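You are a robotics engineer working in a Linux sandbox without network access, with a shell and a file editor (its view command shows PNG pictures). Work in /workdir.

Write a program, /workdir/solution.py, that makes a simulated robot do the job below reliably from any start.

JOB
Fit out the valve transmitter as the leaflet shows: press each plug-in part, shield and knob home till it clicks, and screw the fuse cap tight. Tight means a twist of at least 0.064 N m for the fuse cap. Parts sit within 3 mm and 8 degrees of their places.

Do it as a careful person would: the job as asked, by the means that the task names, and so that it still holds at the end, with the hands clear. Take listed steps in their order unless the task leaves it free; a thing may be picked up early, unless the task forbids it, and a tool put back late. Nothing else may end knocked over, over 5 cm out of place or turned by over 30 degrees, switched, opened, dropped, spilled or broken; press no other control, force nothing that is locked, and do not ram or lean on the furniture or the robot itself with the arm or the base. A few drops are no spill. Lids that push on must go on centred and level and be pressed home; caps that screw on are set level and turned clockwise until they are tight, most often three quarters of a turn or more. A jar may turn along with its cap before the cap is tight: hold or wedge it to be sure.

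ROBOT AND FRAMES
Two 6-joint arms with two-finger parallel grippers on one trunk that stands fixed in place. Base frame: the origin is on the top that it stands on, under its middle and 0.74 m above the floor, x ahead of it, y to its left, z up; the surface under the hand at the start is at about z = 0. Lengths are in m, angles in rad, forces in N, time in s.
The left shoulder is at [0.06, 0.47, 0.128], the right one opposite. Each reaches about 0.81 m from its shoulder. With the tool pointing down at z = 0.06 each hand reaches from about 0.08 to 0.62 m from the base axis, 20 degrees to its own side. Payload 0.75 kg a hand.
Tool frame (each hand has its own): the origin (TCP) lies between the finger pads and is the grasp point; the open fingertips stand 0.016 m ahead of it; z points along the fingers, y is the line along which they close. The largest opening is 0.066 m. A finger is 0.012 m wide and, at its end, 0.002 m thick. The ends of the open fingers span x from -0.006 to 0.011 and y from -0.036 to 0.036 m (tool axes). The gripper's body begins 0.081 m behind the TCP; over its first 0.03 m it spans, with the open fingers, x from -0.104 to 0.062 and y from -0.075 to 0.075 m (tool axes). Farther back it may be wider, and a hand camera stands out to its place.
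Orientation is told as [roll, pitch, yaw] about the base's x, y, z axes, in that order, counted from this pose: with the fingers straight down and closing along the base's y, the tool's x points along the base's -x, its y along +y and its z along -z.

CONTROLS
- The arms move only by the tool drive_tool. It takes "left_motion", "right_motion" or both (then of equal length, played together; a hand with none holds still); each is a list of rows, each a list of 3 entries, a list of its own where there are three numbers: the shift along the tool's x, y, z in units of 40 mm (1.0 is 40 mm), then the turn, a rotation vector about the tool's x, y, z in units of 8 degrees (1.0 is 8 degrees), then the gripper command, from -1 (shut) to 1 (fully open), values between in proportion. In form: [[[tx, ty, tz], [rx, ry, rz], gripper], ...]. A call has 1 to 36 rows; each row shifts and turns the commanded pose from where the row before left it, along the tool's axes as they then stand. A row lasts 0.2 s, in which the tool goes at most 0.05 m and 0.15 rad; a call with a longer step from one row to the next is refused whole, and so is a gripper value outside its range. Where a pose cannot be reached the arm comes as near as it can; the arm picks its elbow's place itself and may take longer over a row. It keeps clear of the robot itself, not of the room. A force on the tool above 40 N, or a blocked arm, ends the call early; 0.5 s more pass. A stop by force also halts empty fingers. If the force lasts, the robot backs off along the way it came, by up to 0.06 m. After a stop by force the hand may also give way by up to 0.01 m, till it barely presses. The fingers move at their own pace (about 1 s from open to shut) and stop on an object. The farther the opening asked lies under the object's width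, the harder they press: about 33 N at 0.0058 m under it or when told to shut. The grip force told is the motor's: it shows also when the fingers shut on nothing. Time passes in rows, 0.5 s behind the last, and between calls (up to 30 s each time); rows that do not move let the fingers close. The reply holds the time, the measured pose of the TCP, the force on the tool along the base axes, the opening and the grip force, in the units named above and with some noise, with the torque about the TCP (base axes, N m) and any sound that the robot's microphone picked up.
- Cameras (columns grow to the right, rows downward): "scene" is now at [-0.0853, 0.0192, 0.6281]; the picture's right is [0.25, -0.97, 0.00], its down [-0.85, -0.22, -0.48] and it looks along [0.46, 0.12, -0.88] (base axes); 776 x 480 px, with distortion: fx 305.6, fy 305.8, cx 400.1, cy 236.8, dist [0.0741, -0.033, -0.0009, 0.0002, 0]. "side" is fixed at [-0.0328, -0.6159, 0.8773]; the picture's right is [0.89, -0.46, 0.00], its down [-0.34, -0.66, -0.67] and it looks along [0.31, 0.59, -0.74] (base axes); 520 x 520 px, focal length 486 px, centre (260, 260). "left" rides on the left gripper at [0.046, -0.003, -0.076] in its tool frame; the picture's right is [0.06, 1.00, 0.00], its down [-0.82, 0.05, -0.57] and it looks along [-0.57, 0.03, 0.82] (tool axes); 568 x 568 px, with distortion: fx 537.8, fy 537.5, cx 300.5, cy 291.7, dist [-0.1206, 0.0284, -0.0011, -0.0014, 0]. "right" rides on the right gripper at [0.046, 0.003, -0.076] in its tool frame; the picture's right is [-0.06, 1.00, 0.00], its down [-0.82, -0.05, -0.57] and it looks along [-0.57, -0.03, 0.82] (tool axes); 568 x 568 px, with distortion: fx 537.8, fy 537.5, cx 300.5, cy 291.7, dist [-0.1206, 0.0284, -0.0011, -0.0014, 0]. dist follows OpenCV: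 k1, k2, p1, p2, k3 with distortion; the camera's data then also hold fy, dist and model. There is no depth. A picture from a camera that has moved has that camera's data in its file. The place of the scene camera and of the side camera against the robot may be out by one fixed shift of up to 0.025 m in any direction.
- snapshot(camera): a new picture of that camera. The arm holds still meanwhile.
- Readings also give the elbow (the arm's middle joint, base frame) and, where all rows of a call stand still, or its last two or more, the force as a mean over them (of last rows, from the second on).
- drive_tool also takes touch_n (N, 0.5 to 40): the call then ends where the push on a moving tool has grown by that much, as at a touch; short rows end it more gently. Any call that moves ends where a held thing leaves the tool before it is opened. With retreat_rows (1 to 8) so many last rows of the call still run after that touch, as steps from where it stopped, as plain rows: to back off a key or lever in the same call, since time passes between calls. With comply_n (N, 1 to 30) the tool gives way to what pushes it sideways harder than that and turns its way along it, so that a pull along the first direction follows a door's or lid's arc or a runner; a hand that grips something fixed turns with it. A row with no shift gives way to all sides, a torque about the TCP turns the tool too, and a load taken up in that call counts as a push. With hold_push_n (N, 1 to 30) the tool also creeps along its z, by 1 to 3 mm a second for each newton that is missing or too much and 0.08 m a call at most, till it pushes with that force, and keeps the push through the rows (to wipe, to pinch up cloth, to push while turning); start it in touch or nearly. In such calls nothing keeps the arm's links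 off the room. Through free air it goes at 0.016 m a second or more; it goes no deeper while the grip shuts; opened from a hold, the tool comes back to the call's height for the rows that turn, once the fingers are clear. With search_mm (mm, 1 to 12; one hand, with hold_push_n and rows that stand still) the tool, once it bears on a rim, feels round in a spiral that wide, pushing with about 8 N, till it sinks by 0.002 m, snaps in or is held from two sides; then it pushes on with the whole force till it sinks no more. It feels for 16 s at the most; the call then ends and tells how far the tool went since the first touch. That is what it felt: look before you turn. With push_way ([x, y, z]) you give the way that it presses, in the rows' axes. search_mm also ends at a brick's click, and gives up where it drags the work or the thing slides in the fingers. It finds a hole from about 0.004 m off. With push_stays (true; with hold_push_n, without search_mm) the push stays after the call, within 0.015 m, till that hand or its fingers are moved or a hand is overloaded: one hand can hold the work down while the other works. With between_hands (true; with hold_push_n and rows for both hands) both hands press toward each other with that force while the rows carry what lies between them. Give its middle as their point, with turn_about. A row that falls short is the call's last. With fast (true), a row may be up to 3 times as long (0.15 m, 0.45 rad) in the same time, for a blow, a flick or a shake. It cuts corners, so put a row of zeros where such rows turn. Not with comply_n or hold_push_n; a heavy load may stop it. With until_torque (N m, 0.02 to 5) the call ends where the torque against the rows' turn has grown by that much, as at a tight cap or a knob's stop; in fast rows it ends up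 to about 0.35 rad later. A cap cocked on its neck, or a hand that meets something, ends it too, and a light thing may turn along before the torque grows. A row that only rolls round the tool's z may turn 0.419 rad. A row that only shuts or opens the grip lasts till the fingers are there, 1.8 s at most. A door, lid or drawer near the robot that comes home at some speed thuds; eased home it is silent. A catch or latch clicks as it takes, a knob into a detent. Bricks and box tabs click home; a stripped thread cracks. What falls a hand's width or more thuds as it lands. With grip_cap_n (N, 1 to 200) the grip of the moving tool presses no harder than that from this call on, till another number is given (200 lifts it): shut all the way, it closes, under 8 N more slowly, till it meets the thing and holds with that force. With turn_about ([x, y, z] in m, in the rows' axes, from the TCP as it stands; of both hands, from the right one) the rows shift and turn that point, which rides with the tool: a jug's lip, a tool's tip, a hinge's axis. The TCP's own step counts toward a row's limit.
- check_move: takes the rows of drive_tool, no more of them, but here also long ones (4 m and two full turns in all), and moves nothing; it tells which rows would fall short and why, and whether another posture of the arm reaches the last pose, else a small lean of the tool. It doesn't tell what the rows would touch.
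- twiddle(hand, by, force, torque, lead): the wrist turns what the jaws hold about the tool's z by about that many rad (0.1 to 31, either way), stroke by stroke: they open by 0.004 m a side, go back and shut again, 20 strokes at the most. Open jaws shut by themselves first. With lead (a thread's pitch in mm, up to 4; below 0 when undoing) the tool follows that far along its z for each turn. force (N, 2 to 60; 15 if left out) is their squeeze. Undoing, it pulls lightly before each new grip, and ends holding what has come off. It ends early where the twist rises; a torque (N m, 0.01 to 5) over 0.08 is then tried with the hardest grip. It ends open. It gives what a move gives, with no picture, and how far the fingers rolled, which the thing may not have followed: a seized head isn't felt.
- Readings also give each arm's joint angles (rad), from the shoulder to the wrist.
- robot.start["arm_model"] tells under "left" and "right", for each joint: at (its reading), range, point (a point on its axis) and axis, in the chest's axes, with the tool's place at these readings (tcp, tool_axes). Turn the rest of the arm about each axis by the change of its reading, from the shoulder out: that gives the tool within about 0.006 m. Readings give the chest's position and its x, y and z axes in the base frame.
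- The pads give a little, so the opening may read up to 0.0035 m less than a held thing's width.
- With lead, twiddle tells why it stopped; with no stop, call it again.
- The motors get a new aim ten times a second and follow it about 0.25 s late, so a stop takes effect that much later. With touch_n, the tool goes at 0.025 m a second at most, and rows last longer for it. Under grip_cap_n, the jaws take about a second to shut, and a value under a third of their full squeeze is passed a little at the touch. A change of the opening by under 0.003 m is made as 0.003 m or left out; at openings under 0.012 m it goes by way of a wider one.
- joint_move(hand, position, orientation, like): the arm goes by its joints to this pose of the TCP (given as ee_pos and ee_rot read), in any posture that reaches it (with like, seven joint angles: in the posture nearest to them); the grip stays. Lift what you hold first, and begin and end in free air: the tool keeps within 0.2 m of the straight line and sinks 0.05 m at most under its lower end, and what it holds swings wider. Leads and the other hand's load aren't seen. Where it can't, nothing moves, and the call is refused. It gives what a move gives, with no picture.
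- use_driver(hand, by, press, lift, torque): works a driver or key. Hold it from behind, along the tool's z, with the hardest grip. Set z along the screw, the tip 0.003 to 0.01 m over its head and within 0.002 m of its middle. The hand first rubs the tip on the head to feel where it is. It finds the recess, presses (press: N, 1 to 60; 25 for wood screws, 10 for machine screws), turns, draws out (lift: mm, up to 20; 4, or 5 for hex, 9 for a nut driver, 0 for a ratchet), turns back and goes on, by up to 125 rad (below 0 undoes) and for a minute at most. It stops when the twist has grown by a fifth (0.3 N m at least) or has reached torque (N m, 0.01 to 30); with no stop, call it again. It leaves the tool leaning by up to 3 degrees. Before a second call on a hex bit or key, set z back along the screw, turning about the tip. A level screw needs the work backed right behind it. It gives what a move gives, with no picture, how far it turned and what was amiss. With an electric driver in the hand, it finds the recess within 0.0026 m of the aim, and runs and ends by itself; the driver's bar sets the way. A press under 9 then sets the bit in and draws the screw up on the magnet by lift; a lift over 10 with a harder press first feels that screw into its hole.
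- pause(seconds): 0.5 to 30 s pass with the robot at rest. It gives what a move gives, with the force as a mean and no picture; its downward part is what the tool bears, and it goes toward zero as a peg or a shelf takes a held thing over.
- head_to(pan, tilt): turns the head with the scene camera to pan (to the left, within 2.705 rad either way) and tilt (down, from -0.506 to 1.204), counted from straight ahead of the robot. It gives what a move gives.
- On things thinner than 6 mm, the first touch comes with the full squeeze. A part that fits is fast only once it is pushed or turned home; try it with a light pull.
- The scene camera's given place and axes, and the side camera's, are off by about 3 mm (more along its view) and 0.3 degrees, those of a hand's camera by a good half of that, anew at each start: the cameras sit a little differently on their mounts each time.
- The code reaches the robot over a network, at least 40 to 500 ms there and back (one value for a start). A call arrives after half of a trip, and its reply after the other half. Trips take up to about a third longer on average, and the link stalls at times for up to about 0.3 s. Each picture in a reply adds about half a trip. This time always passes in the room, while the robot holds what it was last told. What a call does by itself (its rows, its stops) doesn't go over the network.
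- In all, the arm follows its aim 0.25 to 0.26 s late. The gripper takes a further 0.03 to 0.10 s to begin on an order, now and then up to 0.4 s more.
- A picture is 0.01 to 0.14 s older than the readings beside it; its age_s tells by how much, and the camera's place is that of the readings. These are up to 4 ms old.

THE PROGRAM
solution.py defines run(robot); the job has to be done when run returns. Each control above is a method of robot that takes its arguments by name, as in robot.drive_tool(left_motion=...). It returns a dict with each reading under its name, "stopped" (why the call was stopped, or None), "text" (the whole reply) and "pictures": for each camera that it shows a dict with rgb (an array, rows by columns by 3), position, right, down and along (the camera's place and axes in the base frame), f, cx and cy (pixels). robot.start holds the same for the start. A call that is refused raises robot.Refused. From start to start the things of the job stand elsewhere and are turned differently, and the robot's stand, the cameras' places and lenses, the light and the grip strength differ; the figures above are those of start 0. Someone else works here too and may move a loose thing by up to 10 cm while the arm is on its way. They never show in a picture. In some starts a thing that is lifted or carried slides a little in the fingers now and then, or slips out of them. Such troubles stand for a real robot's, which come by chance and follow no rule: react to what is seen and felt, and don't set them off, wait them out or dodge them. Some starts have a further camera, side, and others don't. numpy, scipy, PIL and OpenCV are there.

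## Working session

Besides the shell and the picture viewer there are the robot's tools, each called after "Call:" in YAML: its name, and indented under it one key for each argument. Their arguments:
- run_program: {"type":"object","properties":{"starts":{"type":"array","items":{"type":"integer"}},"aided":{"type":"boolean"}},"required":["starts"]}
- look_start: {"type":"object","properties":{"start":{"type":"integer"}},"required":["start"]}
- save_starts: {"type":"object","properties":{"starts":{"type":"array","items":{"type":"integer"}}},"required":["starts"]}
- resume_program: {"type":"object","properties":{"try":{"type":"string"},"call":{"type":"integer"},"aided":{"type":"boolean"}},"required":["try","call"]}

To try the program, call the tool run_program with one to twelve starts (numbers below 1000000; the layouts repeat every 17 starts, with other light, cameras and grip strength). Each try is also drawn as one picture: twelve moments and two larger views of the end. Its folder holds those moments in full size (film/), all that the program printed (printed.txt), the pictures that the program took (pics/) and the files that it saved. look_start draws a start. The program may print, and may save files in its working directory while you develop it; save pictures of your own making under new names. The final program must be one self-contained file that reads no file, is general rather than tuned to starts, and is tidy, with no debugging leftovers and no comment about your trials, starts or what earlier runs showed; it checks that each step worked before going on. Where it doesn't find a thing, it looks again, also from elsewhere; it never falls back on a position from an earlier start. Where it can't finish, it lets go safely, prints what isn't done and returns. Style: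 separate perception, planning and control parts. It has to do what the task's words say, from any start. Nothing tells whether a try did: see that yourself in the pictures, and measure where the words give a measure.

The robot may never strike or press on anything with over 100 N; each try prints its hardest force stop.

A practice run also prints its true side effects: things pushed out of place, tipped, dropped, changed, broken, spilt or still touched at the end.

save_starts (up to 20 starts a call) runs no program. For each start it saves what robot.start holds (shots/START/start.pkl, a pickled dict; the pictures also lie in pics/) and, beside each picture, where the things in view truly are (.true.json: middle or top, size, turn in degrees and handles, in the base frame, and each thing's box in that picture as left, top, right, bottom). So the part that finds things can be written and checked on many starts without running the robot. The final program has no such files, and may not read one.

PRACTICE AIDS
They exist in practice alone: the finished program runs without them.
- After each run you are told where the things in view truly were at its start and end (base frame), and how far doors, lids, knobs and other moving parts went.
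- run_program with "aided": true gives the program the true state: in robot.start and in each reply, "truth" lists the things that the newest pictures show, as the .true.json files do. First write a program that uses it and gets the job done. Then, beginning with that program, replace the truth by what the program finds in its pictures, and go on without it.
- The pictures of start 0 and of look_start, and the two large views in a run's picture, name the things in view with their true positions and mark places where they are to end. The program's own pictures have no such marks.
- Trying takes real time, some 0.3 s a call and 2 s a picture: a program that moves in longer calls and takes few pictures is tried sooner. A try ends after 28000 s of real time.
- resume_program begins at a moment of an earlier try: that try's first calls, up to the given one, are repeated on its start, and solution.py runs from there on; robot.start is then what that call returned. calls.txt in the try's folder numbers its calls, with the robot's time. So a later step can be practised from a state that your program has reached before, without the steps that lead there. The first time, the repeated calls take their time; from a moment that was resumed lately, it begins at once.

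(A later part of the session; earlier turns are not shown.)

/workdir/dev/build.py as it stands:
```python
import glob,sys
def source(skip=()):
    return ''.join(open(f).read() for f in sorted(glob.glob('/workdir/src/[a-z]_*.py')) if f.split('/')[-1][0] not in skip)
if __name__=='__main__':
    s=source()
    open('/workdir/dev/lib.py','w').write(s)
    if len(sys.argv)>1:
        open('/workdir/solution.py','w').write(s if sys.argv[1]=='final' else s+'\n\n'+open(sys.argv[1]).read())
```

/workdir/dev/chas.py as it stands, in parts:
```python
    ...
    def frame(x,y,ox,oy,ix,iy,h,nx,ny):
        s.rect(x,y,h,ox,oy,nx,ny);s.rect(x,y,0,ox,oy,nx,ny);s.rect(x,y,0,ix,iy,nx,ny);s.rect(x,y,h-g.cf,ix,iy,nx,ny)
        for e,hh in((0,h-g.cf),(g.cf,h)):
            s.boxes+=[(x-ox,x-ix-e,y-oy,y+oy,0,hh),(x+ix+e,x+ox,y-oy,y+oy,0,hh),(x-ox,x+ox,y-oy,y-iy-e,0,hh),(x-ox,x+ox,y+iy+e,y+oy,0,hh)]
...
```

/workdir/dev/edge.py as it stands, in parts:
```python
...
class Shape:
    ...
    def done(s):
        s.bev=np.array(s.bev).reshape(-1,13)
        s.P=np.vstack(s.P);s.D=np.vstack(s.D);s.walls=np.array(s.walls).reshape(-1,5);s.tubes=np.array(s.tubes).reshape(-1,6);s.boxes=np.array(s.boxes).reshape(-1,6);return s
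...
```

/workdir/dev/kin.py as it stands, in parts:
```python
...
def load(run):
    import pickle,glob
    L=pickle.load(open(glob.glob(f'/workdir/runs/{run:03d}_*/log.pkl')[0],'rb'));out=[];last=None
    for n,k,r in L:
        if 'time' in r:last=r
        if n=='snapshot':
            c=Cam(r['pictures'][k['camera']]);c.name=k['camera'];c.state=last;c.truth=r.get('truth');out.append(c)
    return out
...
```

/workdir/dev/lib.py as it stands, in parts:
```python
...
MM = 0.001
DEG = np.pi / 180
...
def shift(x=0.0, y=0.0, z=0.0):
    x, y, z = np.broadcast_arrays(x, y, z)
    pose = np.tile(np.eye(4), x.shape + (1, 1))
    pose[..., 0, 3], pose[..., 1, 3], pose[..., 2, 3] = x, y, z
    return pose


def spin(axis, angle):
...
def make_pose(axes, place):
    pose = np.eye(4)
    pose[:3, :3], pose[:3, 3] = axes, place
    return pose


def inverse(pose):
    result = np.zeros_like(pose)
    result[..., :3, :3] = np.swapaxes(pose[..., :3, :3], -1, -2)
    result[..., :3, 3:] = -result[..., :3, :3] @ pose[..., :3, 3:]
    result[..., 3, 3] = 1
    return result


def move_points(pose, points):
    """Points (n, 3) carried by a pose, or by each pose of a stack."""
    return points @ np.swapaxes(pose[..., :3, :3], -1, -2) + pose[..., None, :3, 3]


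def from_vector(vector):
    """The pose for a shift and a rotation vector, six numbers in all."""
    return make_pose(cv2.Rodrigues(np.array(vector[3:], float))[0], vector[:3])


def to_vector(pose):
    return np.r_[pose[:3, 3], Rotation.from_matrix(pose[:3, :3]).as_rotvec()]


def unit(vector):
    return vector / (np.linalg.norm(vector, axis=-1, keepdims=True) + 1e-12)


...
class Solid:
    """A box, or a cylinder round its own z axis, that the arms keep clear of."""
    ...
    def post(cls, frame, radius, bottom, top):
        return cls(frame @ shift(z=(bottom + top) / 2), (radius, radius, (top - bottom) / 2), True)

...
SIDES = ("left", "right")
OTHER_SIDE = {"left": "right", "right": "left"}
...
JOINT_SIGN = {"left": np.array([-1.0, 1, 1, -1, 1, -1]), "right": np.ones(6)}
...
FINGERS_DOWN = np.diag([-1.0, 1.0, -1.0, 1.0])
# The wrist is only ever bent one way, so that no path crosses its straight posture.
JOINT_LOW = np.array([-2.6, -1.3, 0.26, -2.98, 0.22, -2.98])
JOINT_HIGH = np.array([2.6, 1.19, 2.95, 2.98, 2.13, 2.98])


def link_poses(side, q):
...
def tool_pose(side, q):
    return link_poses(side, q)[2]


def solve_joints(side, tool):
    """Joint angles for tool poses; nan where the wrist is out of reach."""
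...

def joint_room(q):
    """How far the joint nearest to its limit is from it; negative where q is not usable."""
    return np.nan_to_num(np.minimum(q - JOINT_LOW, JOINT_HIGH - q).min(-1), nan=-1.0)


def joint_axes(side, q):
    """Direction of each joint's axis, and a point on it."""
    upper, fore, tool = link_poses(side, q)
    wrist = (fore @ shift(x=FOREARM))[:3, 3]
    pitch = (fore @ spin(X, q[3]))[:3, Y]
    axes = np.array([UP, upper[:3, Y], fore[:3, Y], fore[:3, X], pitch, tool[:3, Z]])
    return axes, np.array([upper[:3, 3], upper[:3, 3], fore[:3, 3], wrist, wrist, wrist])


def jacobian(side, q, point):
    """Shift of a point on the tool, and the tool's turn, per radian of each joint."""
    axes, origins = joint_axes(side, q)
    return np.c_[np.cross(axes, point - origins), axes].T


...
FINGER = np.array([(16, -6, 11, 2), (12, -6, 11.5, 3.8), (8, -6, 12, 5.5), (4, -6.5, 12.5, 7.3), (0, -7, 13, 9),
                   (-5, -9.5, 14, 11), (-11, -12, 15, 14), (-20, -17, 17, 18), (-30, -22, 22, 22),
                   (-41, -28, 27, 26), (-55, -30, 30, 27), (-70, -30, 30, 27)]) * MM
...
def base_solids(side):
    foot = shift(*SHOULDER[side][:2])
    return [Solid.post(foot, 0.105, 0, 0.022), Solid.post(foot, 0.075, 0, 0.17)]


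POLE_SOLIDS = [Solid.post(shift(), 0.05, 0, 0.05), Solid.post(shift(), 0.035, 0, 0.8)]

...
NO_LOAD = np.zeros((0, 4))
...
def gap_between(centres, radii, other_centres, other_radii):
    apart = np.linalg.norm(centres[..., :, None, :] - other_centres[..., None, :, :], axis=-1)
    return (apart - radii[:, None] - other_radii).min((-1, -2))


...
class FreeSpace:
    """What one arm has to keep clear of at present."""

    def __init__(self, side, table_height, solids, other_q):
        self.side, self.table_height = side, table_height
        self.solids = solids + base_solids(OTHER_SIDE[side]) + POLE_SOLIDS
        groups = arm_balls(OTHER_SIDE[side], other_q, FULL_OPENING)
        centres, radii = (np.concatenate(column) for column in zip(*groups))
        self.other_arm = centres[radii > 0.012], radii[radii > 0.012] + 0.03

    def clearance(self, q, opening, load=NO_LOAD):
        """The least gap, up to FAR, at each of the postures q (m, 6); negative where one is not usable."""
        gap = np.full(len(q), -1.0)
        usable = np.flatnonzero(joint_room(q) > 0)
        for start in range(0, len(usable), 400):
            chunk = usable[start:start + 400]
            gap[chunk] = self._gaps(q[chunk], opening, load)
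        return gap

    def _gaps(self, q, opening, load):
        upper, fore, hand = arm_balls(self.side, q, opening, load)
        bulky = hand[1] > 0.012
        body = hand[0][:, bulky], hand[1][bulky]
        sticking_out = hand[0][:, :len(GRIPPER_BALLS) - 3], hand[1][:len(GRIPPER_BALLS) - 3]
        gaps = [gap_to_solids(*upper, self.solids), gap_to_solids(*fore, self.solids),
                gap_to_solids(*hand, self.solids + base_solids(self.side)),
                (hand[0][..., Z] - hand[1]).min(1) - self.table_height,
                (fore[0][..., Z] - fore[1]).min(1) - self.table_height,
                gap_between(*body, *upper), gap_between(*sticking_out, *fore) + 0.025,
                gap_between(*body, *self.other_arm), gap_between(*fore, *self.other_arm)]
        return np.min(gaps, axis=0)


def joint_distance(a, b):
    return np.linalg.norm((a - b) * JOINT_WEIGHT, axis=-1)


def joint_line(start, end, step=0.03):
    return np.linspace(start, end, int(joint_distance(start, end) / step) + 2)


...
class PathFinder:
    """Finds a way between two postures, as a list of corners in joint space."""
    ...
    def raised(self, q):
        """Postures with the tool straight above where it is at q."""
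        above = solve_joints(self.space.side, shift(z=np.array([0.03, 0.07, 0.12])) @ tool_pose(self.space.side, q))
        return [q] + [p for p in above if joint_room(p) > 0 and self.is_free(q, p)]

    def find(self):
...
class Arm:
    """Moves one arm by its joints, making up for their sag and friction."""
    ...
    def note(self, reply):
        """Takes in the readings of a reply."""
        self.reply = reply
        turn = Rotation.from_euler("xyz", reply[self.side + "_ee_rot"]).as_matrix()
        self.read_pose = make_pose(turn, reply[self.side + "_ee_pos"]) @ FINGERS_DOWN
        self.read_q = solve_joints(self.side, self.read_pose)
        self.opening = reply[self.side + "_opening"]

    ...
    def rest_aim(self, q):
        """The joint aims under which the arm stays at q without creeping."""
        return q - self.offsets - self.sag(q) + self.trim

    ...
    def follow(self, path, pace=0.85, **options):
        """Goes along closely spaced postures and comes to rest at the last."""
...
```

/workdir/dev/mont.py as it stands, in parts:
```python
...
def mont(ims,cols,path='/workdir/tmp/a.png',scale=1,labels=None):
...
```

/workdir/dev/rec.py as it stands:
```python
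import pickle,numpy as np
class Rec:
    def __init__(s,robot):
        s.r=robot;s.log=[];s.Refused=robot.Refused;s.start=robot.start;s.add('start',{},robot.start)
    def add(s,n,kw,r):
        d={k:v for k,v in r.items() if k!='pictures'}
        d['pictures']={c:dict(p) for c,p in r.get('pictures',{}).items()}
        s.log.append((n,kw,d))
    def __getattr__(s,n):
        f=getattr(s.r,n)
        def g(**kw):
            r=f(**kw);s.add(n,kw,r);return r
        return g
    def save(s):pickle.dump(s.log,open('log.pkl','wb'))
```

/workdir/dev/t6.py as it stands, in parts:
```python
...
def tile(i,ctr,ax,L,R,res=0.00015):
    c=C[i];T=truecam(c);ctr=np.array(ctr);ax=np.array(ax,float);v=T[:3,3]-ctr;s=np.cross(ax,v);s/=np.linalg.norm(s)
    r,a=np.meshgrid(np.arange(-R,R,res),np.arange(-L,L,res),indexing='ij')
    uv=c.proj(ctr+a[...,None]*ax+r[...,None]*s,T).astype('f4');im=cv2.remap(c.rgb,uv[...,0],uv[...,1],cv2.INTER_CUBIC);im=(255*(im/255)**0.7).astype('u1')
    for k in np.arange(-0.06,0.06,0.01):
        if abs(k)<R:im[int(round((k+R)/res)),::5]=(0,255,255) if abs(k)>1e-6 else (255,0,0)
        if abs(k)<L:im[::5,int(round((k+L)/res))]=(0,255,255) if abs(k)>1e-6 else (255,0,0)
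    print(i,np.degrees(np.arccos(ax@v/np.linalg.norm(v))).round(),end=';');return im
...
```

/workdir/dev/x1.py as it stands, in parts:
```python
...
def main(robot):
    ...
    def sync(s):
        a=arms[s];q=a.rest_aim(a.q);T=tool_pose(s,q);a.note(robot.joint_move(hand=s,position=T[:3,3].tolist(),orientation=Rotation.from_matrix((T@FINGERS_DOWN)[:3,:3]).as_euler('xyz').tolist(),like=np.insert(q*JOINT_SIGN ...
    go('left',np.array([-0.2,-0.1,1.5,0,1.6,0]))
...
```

```bash
cd /workdir
cd src; python - <<'E'
s=open('b_robot.py').read()
s=s.replace('''# The wrist is only ever bent one way, so that no path crosses its straight posture.
JOINT_LOW = np.array([-2.6, -1.3, 0.26, -2.98, 0.22, -2.98])
JOINT_HIGH = np.array([2.6, 1.19, 2.95, 2.98, 2.13, 2.98])
''','''# The wrist is only ever bent one way, so that no path crosses its straight posture.
JOINT_RANGE = {
    "left": np.array([(-1.32, -1.3, 0.3, -3.0, 0.25, -3.0), (1.1, 1.18, 2.95, 3.0, 2.17, 3.0)]),
    "right": np.array([(-1.1, -1.3, 0.3, -3.0, 0.25, -3.0), (1.32, 1.18, 2.95, 3.0, 2.17, 3.0)])}
''')
a=s.index('def joint_room');b=s.index('def joint_axes');s=s[:a]+s[b:]
s=s.replace("Solid.post(foot, 0.105, 0, 0.022), Solid.post(foot, 0.075, 0, 0.17)","Solid.post(foot, 0.115, 0, 0.035), Solid.post(foot, 0.093, 0, 0.18)")
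s=s.replace("Solid.post(shift(), 0.05, 0, 0.05), Solid.post(shift(), 0.035, 0, 0.8)","Solid.post(shift(), 0.06, 0, 0.05), Solid.post(shift(), 0.04, 0, 0.8)")
open('b_robot.py','w').write(s)
s=open('e_paths.py').read()
s=s.replace("def __init__(self, side, table_height, solids, other_q):\n        self.side, self.table_height = side, table_height","def __init__(self, side, offsets, table_height, solids, other_q):\n        self.side, self.table_height = side, table_height\n        self.low, self.high = JOINT_RANGE[side] + offsets")
s=s.replace('''    def clearance(self, q,''','''    def joint_room(self, q):
        """How far the joint nearest to its limit is from it; negative where q is out of range."""
        return np.nan_to_num(np.minimum(q - self.low, self.high - q).min(-1), nan=-1.0)

    def clearance(self, q,''')
s=s.replace("np.flatnonzero(joint_room(q) > 0)","np.flatnonzero(self.joint_room(q) > 0)").replace("if joint_room(p) > 0","if self.space.joint_room(p) > 0").replace("JOINT_LOW","self.space.low").replace("JOINT_HIGH","self.space.high")
s=s.replace("gap_between(*body, *upper),","gap_between(*body, *upper) - 0.015,")
open('e_paths.py','w').write(s)
E
cat > c_outline.py <<'E'


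# ======================================================================
# Outlines: the edges that a thing shows to a camera (built in mm)
# ======================================================================

def shares(count):
    return (np.arange(count) + 1) / (count + 1)


class Outline:
    """Sample points on sharp edges, round flanks and bevels, and the bodies that hide them."""

    def __init__(self):
        self.edges = np.zeros((0, 6))
        self.flanks = np.zeros((0, 5))
        self.bevels = np.zeros((0, 13))
        self.tubes = np.zeros((0, 6))
        self.boxes = np.zeros((0, 2, 3))

    def circle(self, x, y, z, radius, count=24):
        angle = (np.arange(count) + 0.5) * 2 * np.pi / count
        c, s, zero = np.cos(angle), np.sin(angle), np.zeros(count)
        self.edges = np.r_[self.edges, np.c_[np.c_[x + radius * c, y + radius * s, z + zero] * MM, -s, c, zero]]

    def line(self, start, end, count):
        run = np.subtract(end, start)
        points = (start + shares(count)[:, None] * run) * MM
        self.edges = np.r_[self.edges, np.c_[points, np.tile(unit(run), (count, 1))]]

    def rectangle(self, x, y, z, half_x, half_y, spacing=4):
        for sign in (-1, 1):
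            self.line((x - half_x, y + sign * half_y, z), (x + half_x, y + sign * half_y, z), int(2 * half_x / spacing))
            self.line((x + sign * half_x, y - half_y, z), (x + sign * half_x, y + half_y, z), int(2 * half_y / spacing))

    def flank(self, x, y, lower, upper, count):
        """The side of a cone between two (radius, height) pairs."""
        (r0, z0), (r1, z1) = lower, upper
        rows = [np.r_[np.array([x, y, z0 + t * (z1 - z0), r0 + t * (r1 - r0)]) * MM, (r1 - r0) / (z1 - z0)]
                for t in shares(count)]
        self.flanks = np.r_[self.flanks, rows]

    def tube(self, x, y, bottom, top, inner, outer):
        self.tubes = np.r_[self.tubes, [np.array([x, y, bottom, top, inner, outer]) * MM]]

    def box(self, low, high):
        self.boxes = np.r_[self.boxes, [np.array([low, high]) * MM]]

    def block(self, low, high, radius, spacing):
        """A box with rounded edges."""
        low, high, axes, rows = np.array(low, float), np.array(high, float), np.eye(3), []
        self.box(low + 0.3 * radius, high - 0.3 * radius)
        for k, a, b in itertools.product(range(3), (-1, 1), (-1, 1)):
            first, second = a * axes[(k + 1) % 3], b * axes[(k + 2) % 3]
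            for t in shares(int((high[k] - low[k]) / spacing)):
                point = (low + high) / 2 + (first + second) * ((high - low) / 2 - radius)
                point[k] = low[k] + t * (high[k] - low[k])
                rows.append(np.r_[point * MM, axes[k], first, second, radius * MM])
        self.bevels = np.r_[self.bevels, rows]

    def seen_from(self, eye):
        """Points and directions of the edges that are in sight from a place in the thing's frame."""
        points, directions = [self.edges[:, :3]], [self.edges[:, 3:]]
        x, y, z, radius, slope = self.flanks.T
        grazing = (radius + slope * (eye[Z] - z)) / np.hypot(eye[X] - x, eye[Y] - y)
        for sign in (-1, 1):
            angle = np.arctan2(eye[Y] - y, eye[X] - x) + sign * np.arccos(np.clip(grazing, -1, 1))
            c, s, shows = np.cos(angle), np.sin(angle), np.abs(grazing) < 1
            points.append(np.c_[x + radius * c, y + radius * s, z][shows])
            directions.append(np.c_[slope * c, slope * s, np.ones(len(c))][shows])
        centre, along, first, second, radius = np.split(self.bevels, [3, 6, 9, 12], axis=1)
        normal = unit(np.cross(along, eye - centre))
        normal *= np.sign((normal * (first + second)).sum(1))[:, None]
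        shows = ((normal * first).sum(1) > 0) & ((normal * second).sum(1) > 0)
        points = np.concatenate(points + [(centre + radius * normal)[shows]])
        directions = np.concatenate(directions + [along[shows]])
        shows = ~self.hides(points, eye)
        return points[shows], directions[shows]

    def hides(self, points, eye, slack=0.15 * MM):
        """Which points lie behind this thing; a negative slack counts near misses too."""
        ray = eye - points
        ray[np.abs(ray) < 1e-9] = 1e-9
        hidden = np.zeros(len(points), bool)
        if len(self.tubes):
            x, y, bottom, top, inner, outer = self.tubes.T
            px, py, pz = points[:, :1] - x, points[:, 1:2] - y, points[:, 2:]
            dx, dy, dz = ray[:, :1], ray[:, 1:2], ray[:, 2:]
            a, b = (bottom + slack - pz) / dz, (top - slack - pz) / dz
            enter, leave = np.maximum(np.minimum(a, b), 0), np.minimum(np.maximum(a, b), 1)
            nearest = np.clip(-(px * dx + py * dy) / (dx * dx + dy * dy), enter, leave)
            least, at_entry, at_exit = (np.hypot(px + t * dx, py + t * dy) for t in (nearest, enter, leave))
            in_wall = (least < outer - slack) & (np.maximum(at_entry, at_exit) > inner + slack)
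            hidden |= ((leave > enter) & in_wall).any(1)
        if len(self.boxes):
            a = (self.boxes[:, 0] + slack - points[:, None]) / ray[:, None]
            b = (self.boxes[:, 1] - slack - points[:, None]) / ray[:, None]
            hidden |= (np.maximum(np.minimum(a, b).max(2), 0) < np.minimum(np.maximum(a, b).min(2), 1)).any(1)
        return hidden
E
cat > d_chassis.py <<'E'


# ======================================================================
# The transmitter, in mm: x to the back, y to the left, z up from its top
# ======================================================================

DECK_HEIGHT = 0.051
CHAMFER = 1.45
BODY = (-94.8, -149.9, -44.3), (94.8, 149.9, 0)
TRANSFORMER = (29.7, 63, -2), (74.8, 136.6, 60)
TRANSFORMER_BELLS = (18.3, 72.8, 10), (86.3, 126.8, 50)
# x, y, outer radius, inner radius, height
COIL_SOCKET = (56, -114, 18.85, 15.35, 17)
OUTPUT_SOCKETS = [(56, y, 20.55, 16.7, 19) for y in (18, -48)]
SMALL_SOCKETS = [(-6, y, 13.5, 10.85, 16) for y in (18, -40, -98)]
FUSE_HOLDER = (-12, 124, 8.9, 5.5, 21.9)
SHAFTS = [(-64, y, 3, 0, 15) for y in (-50, -112)]
ROUND_SOCKETS = [COIL_SOCKET, *OUTPUT_SOCKETS, *SMALL_SOCKETS, FUSE_HOLDER]
# x, y, inner half sizes along x and y, wall, height
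RELAY_SOCKET = (-12, 72, 14.35, 14.35, 3.05, 12.8)
CRYSTAL_SOCKETS = {colour: (-62, y, 4.85, 9.85, 3.1, 10) for colour, y in (("red", 118), ("yellow", 68), ("blue", 18))}
SQUARE_SOCKETS = [RELAY_SOCKET, *CRYSTAL_SOCKETS.values()]


def chassis_outline():
    outline = Outline()
    outline.block(*BODY, 3, 8)
    outline.block(*TRANSFORMER, 4.7, 5.5)
    outline.box(*TRANSFORMER_BELLS)
    for x, y, outer, inner, height in ROUND_SOCKETS:
        for z, radius in ((height, outer), (height - CHAMFER, inner), (0, outer), (0, inner)):
            outline.circle(x, y, z, radius, int(1.7 * outer))
        outline.flank(x, y, (outer, 0), (outer, height), 3)
        outline.tube(x, y, 0, height - CHAMFER, inner, outer)
        outline.tube(x, y, 0, height, inner + CHAMFER, outer)
    for x, y, half_x, half_y, wall, height in SQUARE_SOCKETS:
        for z, grown in ((height, wall), (height - CHAMFER, 0), (0, wall), (0, 0)):
            outline.rectangle(x, y, z, half_x + grown, half_y + grown)
        left, right, back, front = y + half_y + wall, y - half_y - wall, x + half_x + wall, x - half_x - wall
        for thickness, top in ((wall, height - CHAMFER), (wall - CHAMFER, height)):
            outline.box((front, right, 0), (front + thickness, left, top))
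            outline.box((back - thickness, right, 0), (back, left, top))
            outline.box((front, right, 0), (back, right + thickness, top))
            outline.box((front, left - thickness, 0), (back, left, top))
    for x, y, radius, _, height in SHAFTS:
        outline.circle(x, y, height, radius, 8)
        outline.flank(x, y, (radius, 3), (radius, height), 3)
        outline.tube(x, y, 0, height, 0, radius)
    return outline


CHASSIS_OUTLINE = chassis_outline()
E
cat > f_vision.py <<'E'


# ======================================================================
# Perception: pictures, and fitting outlines to them
# ======================================================================

def camera_pose(data):
    axes = np.array([data["right"], data["down"], data["along"]]).T
    return make_pose(Rotation.from_matrix(axes).as_matrix(), data["position"])


class Picture:
    """One picture with its lens; `pose` is the best estimate of where the camera was."""

    def __init__(self, data, side=None, read_q=None, opening=None):
        self.side, self.read_q, self.opening = side, read_q, opening
        self.rgb = np.asarray(data["rgb"])
        self.pose = camera_pose(data)
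        self.lens = np.array([[data["f"], 0, data["cx"]], [0, data.get("fy", data["f"]), data["cy"]], [0, 0, 1]])
        self.distortion = np.array(data.get("dist", np.zeros(5)), float)
        self.size = np.array(self.rgb.shape[1::-1])
        self.blocked = np.zeros(self.rgb.shape[:2], bool)
        self._tones = None

    @property
    def tones(self):
        """The colours on a scale on which noise is alike in light and shade."""
        if self._tones is None:
            self._tones = cv2.GaussianBlur(16 * np.sqrt(self.rgb.astype(np.float32) + 6), (0, 0), 0.8)
        return self._tones

    def pixels(self, points):
        """Where points in the camera's frame show."""
        depth = np.maximum(points[..., Z], 1e-3)
        x, y = np.clip(points[..., X] / depth, -1.7, 1.7), np.clip(points[..., Y] / depth, -1.7, 1.7)
        k1, k2, p1, p2, k3 = self.distortion
        r = x * x + y * y
        gain = 1 + r * (k1 + r * (k2 + r * k3))
        bent = np.stack([x * gain + 2 * p1 * x * y + p2 * (r + 2 * x * x),
                         y * gain + 2 * p2 * x * y + p1 * (r + 2 * y * y)], -1)
        return bent * np.diag(self.lens)[:2] + self.lens[:2, 2]

    def project(self, points):
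        """Where points in the base frame show."""
        return self.pixels((points - self.pose[:3, 3]) @ self.pose[:3, :3])

    def shows(self, pixels, border=3):
        """Which pixels are in the picture and not behind the fingers."""
        inside = ((pixels > border) & (pixels < self.size - 1 - border)).all(-1)
        index = np.clip(pixels, 0, self.size - 1).astype(int)
        return inside & ~self.blocked[index[..., 1], index[..., 0]]

    def block_fingers(self, mount, margin=1.2 * MM):
        mask = np.zeros(self.blocked.shape, np.uint8)
        for sign, pair in itertools.product((-1, 1), zip(FINGER, FINGER[1:])):
            corners = np.array([(x, sign * (self.opening / 2 + y), z + margin) for z, least, most, thickness in pair
                                for x in (least - margin, most + margin) for y in (-margin / 2, thickness + margin)])
            seen = move_points(inverse(mount), corners)
            straight = seen[:, :2] / np.maximum(seen[:, 2:], 0.004)
            rim = cv2.convexHull(straight.astype(np.float32))[:, 0]
            rim = np.clip(np.linspace(rim, np.roll(rim, -1, 0), 8, axis=1).reshape(-1, 2), -0.8, 0.8)
            cv2.fillPoly(mask, [self.pixels(np.c_[rim, np.ones(len(rim))]).round().astype(np.int32)], 1)
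        self.blocked = mask > 0


def edge_samples(picture, outline, pose, screens=()):
    """The visible edge points of a thing: in its own frame, as pixels, and their direction there.

    Screens are (outline, pose) pairs of other things that may stand in the way.
    """
    eye = inverse(pose) @ picture.pose[:, 3]
    points, directions = outline.seen_from(eye[:3])
    world = move_points(pose, points)
    pixels = picture.project(world)
    shows = picture.shows(pixels) & ((world - picture.pose[:3, 3]) @ picture.pose[:3, Z] > 0.02)
    for other, other_pose in screens:
        into = inverse(other_pose)
        shows[shows] = ~other.hides(move_points(into, world[shows]), (into @ picture.pose[:, 3])[:3], -0.5 * MM)
    ahead = picture.project(move_points(pose, points[shows] + 1e-4 * directions[shows]))
    return points[shows], pixels[shows], unit(ahead - pixels[shows])


def sample_image(image, pixels):
    pixels = pixels.astype(np.float32)
    return cv2.remap(image, pixels[..., 0], pixels[..., 1], cv2.INTER_LINEAR, borderMode=cv2.BORDER_REPLICATE)


class EdgeMatch:
    """The edges in a picture that lie near those of an outline, and how they pull on its pose."""

    def __init__(self, picture, outline, pose, width, screens=()):
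        points, pixels, tangents = edge_samples(picture, outline, pose, screens)
        self.width, self.count = width, len(points)
        if not self.count:
            return
        normals = np.c_[-tangents[:, 1], tangents[:, 0]]
        reach = int(3 * width + 2)
        across = pixels[:, None] + np.arange(-reach - 1, reach + 2)[:, None] * normals[:, None]
        profile = sum(sample_image(picture.tones, across + k * tangents[:, None]) for k in (-1.5, 0, 1.5)) / 3
        slope = np.linalg.norm(profile[:, 2:] - profile[:, :-2], axis=2) / 3.46
        before, here, after = slope[:, :-2], slope[:, 1:-1], slope[:, 2:]
        peak = (here > before) & (here >= after) & (here > 1)
        nudge = 0.5 * (before - after) / np.minimum(before - 2 * here + after, -1e-6)
        self.offsets = np.arange(-reach + 1, reach) + np.where(peak, nudge, 0)
        self.strengths = np.where(peak, here / (here + 4), 0)
        view = inverse(picture.pose) @ pose
        seen = move_points(view, points)
        pull = np.c_[normals, -(normals * seen[:, :2]).sum(1) / seen[:, Z]] * picture.lens[0, 0] / seen[:, 2:]
        pull = pull @ view[:3, :3]
        self.jacobian = np.c_[pull, np.cross(points, pull)]

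    def equations(self, change):
        """Information matrix and vector for a change of pose, and the share of edges that then agree."""
        misses = self.offsets - (self.jacobian @ change)[:, None]
        votes = self.strengths * np.exp(-0.5 * (misses / self.width) ** 2)
        total = votes.sum(1)
        trust = total / (total + 0.08)
        weighted = self.jacobian.T * trust / (2 * self.width) ** 2
        return weighted @ self.jacobian, weighted @ ((votes * self.offsets).sum(1) / (total + 1e-9)), trust.mean()


@dataclass
class Fit:
    pose: np.ndarray
    agreement: float
    count: int
    information: np.ndarray


def fit_outline(picture, outline, guess, spread, widths=(3, 2, 1.5, 1, 0.8), screens=()):
    """Fits a thing's pose to one picture; spread is how far the guess may be off, in the thing's frame."""
    prior = np.diag(np.asarray(spread, float) ** -2)
    pose = guess
    for width in widths:
        match = EdgeMatch(picture, outline, pose, width, screens)
        if match.count < 8:
            return Fit(guess, 0.0, 0, np.zeros((6, 6)))
        drift, change = to_vector(inverse(guess) @ pose), np.zeros(6)
        for _ in range(5):
            matrix, vector, agreement = match.equations(change)
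            change = np.linalg.solve(matrix + prior, vector - prior @ drift)
        pose = pose @ from_vector(change)
    return Fit(pose, agreement, match.count, matrix)


def edge_maps(picture, scale):
    """For each of eight directions, how much edge runs that way at each pixel of the shrunk picture."""
    tones = cv2.resize(picture.tones, None, fx=1 / scale, fy=1 / scale, interpolation=cv2.INTER_AREA)
    gx, gy = cv2.Sobel(tones, -1, 1, 0) / 8, cv2.Sobel(tones, -1, 0, 1) / 8
    blocked = cv2.resize(picture.blocked.astype(np.uint8), tones.shape[1::-1]) > 0
    maps = []
    for angle in np.arange(8) * np.pi / 8:
        c, s = np.float32(np.cos(angle)), np.float32(np.sin(angle))
        edge = np.linalg.norm(gy * c - gx * s, axis=2) - 1.5 * np.linalg.norm(gx * c + gy * s, axis=2)
        edge = np.maximum(edge, 0)
        maps.append(cv2.GaussianBlur(np.where(blocked, np.float32(0.15), edge / (edge + 10)), (0, 0), 1.0))
    return np.array(maps)


def direction_bins(tangents):
    return np.round(np.arctan2(tangents[..., 1], tangents[..., 0]) / np.pi * 8).astype(int) % 8


def search_outline(picture, outline, guesses, reach):
    """Slides the outline over the picture, up to reach pixels from each guess; gives the best pose."""
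    half = reach // 2
    maps = np.pad(edge_maps(picture, 2), ((0, 0), (half, half), (half, half)), constant_values=0.15)
    best = (-1, None)
    for guess in guesses:
        points, pixels, tangents = edge_samples(picture, outline, guess)
        if len(points) < 20:
            continue
        cells = np.round(pixels / 2 - 0.25).astype(int)
        score = sum(maps[k, y:y + 2 * half + 1, x:x + 2 * half + 1]
                    for (x, y), k in zip(cells, direction_bins(tangents))) / len(points)
        if score.max() > best[0]:
            slide = 2 * (np.array(np.unravel_index(score.argmax(), score.shape))[::-1] - half)
            best = (score.max(), (guess, points, pixels + slide))
    if best[1] is None:
        return guesses[0]
    guess, points, pixels = best[1]
    seen = move_points(inverse(picture.pose) @ guess, points)
    _, turn, move = cv2.solvePnP(seen, pixels, picture.lens, picture.distortion, np.zeros(3), np.zeros(3), True)
    return picture.pose @ from_vector(np.r_[move.ravel(), turn.ravel()]) @ inverse(picture.pose) @ guess
E
cat > ../dev/x3.py <<'E'
import sys;sys.path.insert(0,'/workdir/dev')
from rec import Rec
def run(robot):
    robot=Rec(robot)
    try:main(robot)
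    finally:robot.save()
def main(robot):
    arms={s:Arm(robot,s) for s in SIDES};out=open('out.txt','w')
    mount={s:inverse(arms[s].read_pose)@camera_pose(robot.start['pictures'][s]) for s in SIDES}
    solids=[Solid.box(shift(),(0.47,0.9),(-0.3,0.33),(0,0.31)),Solid.box(shift(),(0.18,0.47),(-0.4,0.4),(0,0.115)),Solid.box(shift(),(-1,1),(0.59,0.7),(0,1)),Solid.box(shift(),(0.69,1),(-1,1),(0,1))]
    def space(s):return FreeSpace(s,np.zeros(6),0.06,solids,arms[OTHER_SIDE[s]].q)
    def go(s,goal):
        a=arms[s];c=PathFinder(space(s),a.q,goal,0.066,NO_LOAD).find()
        if c is None:print('no path',file=out);return False
        st=a.follow(np.concatenate([joint_line(p,q) for p,q in zip(c,c[1:])]))
        if st or 'out of reach' in a.reply['text'] or np.abs(a.q-goal).max()>0.03:
            print(s,st,a.reply['text'][:200],goal,a.q-goal,file=out)
        q=a.rest_aim(a.q);T=tool_pose(s,q)
        try:a.note(robot.joint_move(hand=s,position=T[:3,3].tolist(),orientation=Rotation.from_matrix((T@FINGERS_DOWN)[:3,:3]).as_euler('xyz').tolist(),like=np.insert(q*JOINT_SIGN[s],2,0).tolist()));a.aim=T
        except robot.Refused as e:print('refused',e,file=out)
        return True
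    PARK={'left':np.array([0.1,-0.3,1.5,0,1.7,0]),'right':np.array([-0.3,-0.3,1.5,0,1.7,0])}
    for s in SIDES:go(s,PARK[s])
    robot.head_to(pan=0.04,tilt=0.98);p=Picture(robot.snapshot(camera='scene')['pictures']['scene'])
    g=[shift(0.33,0.015,0.051+dz)@spin(Z,a) for dz in(-.03,0,.03) for a in(-.1,-.05,0,.05,.1)]
    f=fit_outline(p,CHASSIS_OUTLINE,search_outline(p,CHASSIS_OUTLINE,g,60),[.02]*3+[.02]*3);print('chassis',to_vector(f.pose).round(4),f.agreement,file=out)
    C=shift(f.pose[0,3],f.pose[1,3],0.051);B=lambda *a:Solid.box(C,*a)
    solids[:]=[B((.17,.5),(-.29,.29),(-.05,.12)),B((.2,.5),(-.29,.29),(-.05,.26)),B((-.12,.12),(-.17,.17),(-.05,.035)),B((0,.11),(.04,.16),(0,.075)),B((-1,1),(.59,.7),(-.05,1)),B((.37,1),(-1,1),(-.05,1))]
    def views(s,target,ds,tilts):
        d,a,t,r=[v.ravel() for v in np.meshgrid(ds,np.arange(12)*30*DEG,np.array(tilts)*DEG,np.arange(18)*20*DEG)]
        q=solve_joints(s,shift(*target)@spin(Z,a)@spin(Y,t)@shift(z=d)@spin(X,np.pi)@spin(Z,r)@inverse(mount[s]))
        ok=(space(s).joint_room(q)>0.04);ok[ok]=space(s).clearance(q[ok],0.066)>0.01
        return q[ok],t[ok]
    for s,sg in(('left',1),('right',-1)):
        for x,y in((.14,.44),(.33,.47),(.51,.44),(.51,.27),(.33,.28),(.14,.26),(.14,.09),(.33,.09),(.49,.09)):
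            q,t=views(s,(x,y*sg+0.01,0),[0.31],[0,10,20,30])
            if not len(q):print('no view',s,x,y,file=out);continue
            i=(joint_distance(q,arms[s].q)*0.3+t*3).argmin();print(s,x,y,round(t[i]/DEG),q[i].round(2),file=out)
            if go(s,q[i]):robot.snapshot(camera=s)
        Q=np.concatenate([views(s,(C@[0,y,0,1])[:3],[0.2,0.26],[15,35,50])[0] for y in(-.05,.05)]);done=[arms[s].q];pick=[]
        for k in range(7):
            i=np.min([np.linalg.norm((Q-d)*[2,1,1,1,1,.7],axis=1) for d in done],0).argmax();done.append(Q[i]);pick.append(Q[i])
        while pick:
            q=pick.pop(int(np.argmin([joint_distance(p,arms[s].q) for p in pick])))
            if go(s,q):robot.snapshot(camera=s)
        go(s,PARK[s])
E
cd ../dev; python build.py x3.py
```

```text
(no output)
```

Call:
run_program:
  starts: [1]

```text
start 1: the program ran to its end; ended at 241 s after 111 calls; force stops 0; side effects: none; picture: runs/012_start1/film.png
truly, at the start (base frame, m): anode cooler middle [0.155, 0.091, 0.009], turned -124.0 degrees; anode cooler middle [0.297, 0.44, 0.009], turned -73.0 degrees; cartridge fuse middle [0.255, -0.497, 0.019], turned -92.0 degrees; output valve middle [0.492, 0.13, 0.018], turned 34.0 degrees; output valve middle [0.482, 0.279, 0.018], turned 102.0 degrees; tank coil middle [0.202, 0.315, 0.015], turned 167.0 degrees; antenna relay middle [0.49, 0.058, 0.014], turned -40.0 degrees; small valve middle [0.474, -0.471, 0.01], turned 149.0 degrees; valve shield middle [0.496, -0.022, 0.016], turned -171.0 degrees; small valve middle [0.418, -0.315, 0.01], turned 175.0 degrees; valve shield middle [0.152, -0.092, 0.016], turned 117.0 degrees; small valve middle [0.176, -0.195, 0.01], turned 161.0 degrees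; valve shield middle [0.507, -0.292, 0.016], turned 82.0 degrees; red crystal middle [0.297, -0.502, 0.005], turned 8.0 degrees; yellow crystal middle [0.189, -0.468, 0.005], turned 82.0 degrees; blue crystal middle [0.167, -0.315, 0.005], turned -92.0 degrees
truly, at the end (base frame, m): anode cooler middle [0.155, 0.091, 0.009], turned -124.0 degrees; anode cooler middle [0.297, 0.44, 0.009], turned -73.0 degrees; cartridge fuse middle [0.255, -0.497, 0.019], turned -92.0 degrees; output valve middle [0.492, 0.13, 0.018], turned 34.0 degrees; output valve middle [0.482, 0.279, 0.018], turned 102.0 degrees; tank coil middle [0.202, 0.315, 0.015], turned 167.0 degrees; antenna relay middle [0.49, 0.058, 0.014], turned -40.0 degrees; small valve middle [0.474, -0.471, 0.01], turned 149.0 degrees; valve shield middle [0.496, -0.022, 0.016], turned -171.0 degrees; small valve middle [0.418, -0.315, 0.01], turned 175.0 degrees; valve shield middle [0.152, -0.092, 0.016], turned 117.0 degrees; small valve middle [0.176, -0.195, 0.01], turned 161.0 degrees; valve shield middle [0.507, -0.292, 0.016], turned 82.0 degrees; red crystal middle [0.297, -0.502, 0.005], turned 8.0 degrees; yellow crystal middle [0.189, -0.468, 0.005], turned 82.0 degrees; blue crystal middle [0.167, -0.315, 0.005], turned -92.0 degrees
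```

```bash
cd /workdir; cut -c1-200 runs/012_start1/out.txt | head -40; cat > dev/data.py <<'E'
import pickle,glob,os
from lib import *
def log(run):return pickle.load(open(glob.glob(f'/workdir/runs/{run:03d}_*/log.pkl')[0],'rb'))
def rp(r,s):return make_pose(Rotation.from_euler('xyz',r[s+'_ee_rot']).as_matrix(),r[s+'_ee_pos'])@FINGERS_DOWN
def pictures(run):
    out=[]
    for n,k,r in log(run):
        if 'time' in r:last=r
        if n=='snapshot':
            s=k['camera']
            p=Picture(r['pictures'][s],s,solve_joints(s,rp(last,s)),last[s+'_opening']) if s in SIDES else Picture(r['pictures'][s])
            p.truth=r.get('truth');out.append(p)
    return out
def show(p,sc=1):return cv2.resize((255*(p.rgb/255)**0.7).astype('u1'),None,fx=sc,fy=sc,interpolation=cv2.INTER_CUBIC if sc>=1 else cv2.INTER_AREA)
def overlay(p,outline,pose,sc=1,im=None,col=(0,255,0),screens=()):
    if im is None:im=show(p,sc)
    for u in edge_samples(p,outline,pose,screens)[1]:cv2.circle(im,tuple(np.round(((u+0.5)*sc-0.5)*16).astype(int)),11,col,-1,cv2.LINE_AA,4)
    return im
E
cd dev; python - <<'E'
from data import *
from mont import *
P=pictures(12);ims=[]
for p in P[1:]:
    p.block_fingers(inverse(tool_pose(p.side,p.read_q))@p.pose);im=show(p);cv2.drawContours(im,cv2.findContours(p.blocked.astype('u1'),0,1)[0],-1,(255,0,0),1);ims.append(im)
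mont(ims,8,scale=0.42)
E
```

```text
chassis [ 0.3429 -0.0117  0.0612  0.0062 -0.0104  0.0059] 0.8178123163470594
left 0.14 0.44 0 [-0.01 -0.57  2.24 -0.12  2.08 -0.15]
left 0.33 0.47 0 [0.03 0.07 1.63 0.02 2.05 0.09]
left 0.51 0.44 0 [-0.29  0.31  1.29  0.61  1.6   1.52]
left 0.51 0.27 0 [-0.51  0.11  1.58  0.35  0.93  2.56]
left 0.33 0.28 0 [-0.93 -0.14  1.88  0.61  1.47  1.49]
left 0.14 0.26 0 [-1.26 -0.11  1.84  0.09  2.01  0.21]
left 0.14 0.09 0 [-1.1   0.2   1.46 -0.55  1.76 -1.07]
left 0.33 0.09 0 [-0.7   0.3   1.32 -0.61  1.54 -1.49]
left 0.49 0.09 10 [-0.62  0.31  1.32 -0.46  1.05 -1.94]
right 0.14 0.44 0 [-0.09 -0.62  2.26  0.28  2.04  0.44]
right 0.33 0.47 0 [-0.37 -0.29  2.02  0.6   1.55  1.26]
right 0.51 0.44 0 [-0.11  0.08  1.61  0.55  1.14  1.94]
right 0.51 0.27 10 [0.19 0.09 1.67 0.72 1.09 1.58]
right 0.33 0.28 0 [ 0.32 -0.05  1.78  0.6   1.56  1.25]
right 0.14 0.26 0 [ 0.79 -0.32  2.05  0.55  1.68  1.06]
right 0.14 0.09 0 [1.1  0.01 1.71 0.61 1.32 1.62]
right 0.33 0.09 0 [0.81 0.11 1.58 0.48 1.04 2.16]
right 0.49 0.09 10 [0.62 0.26 1.43 0.52 0.89 2.04]
```

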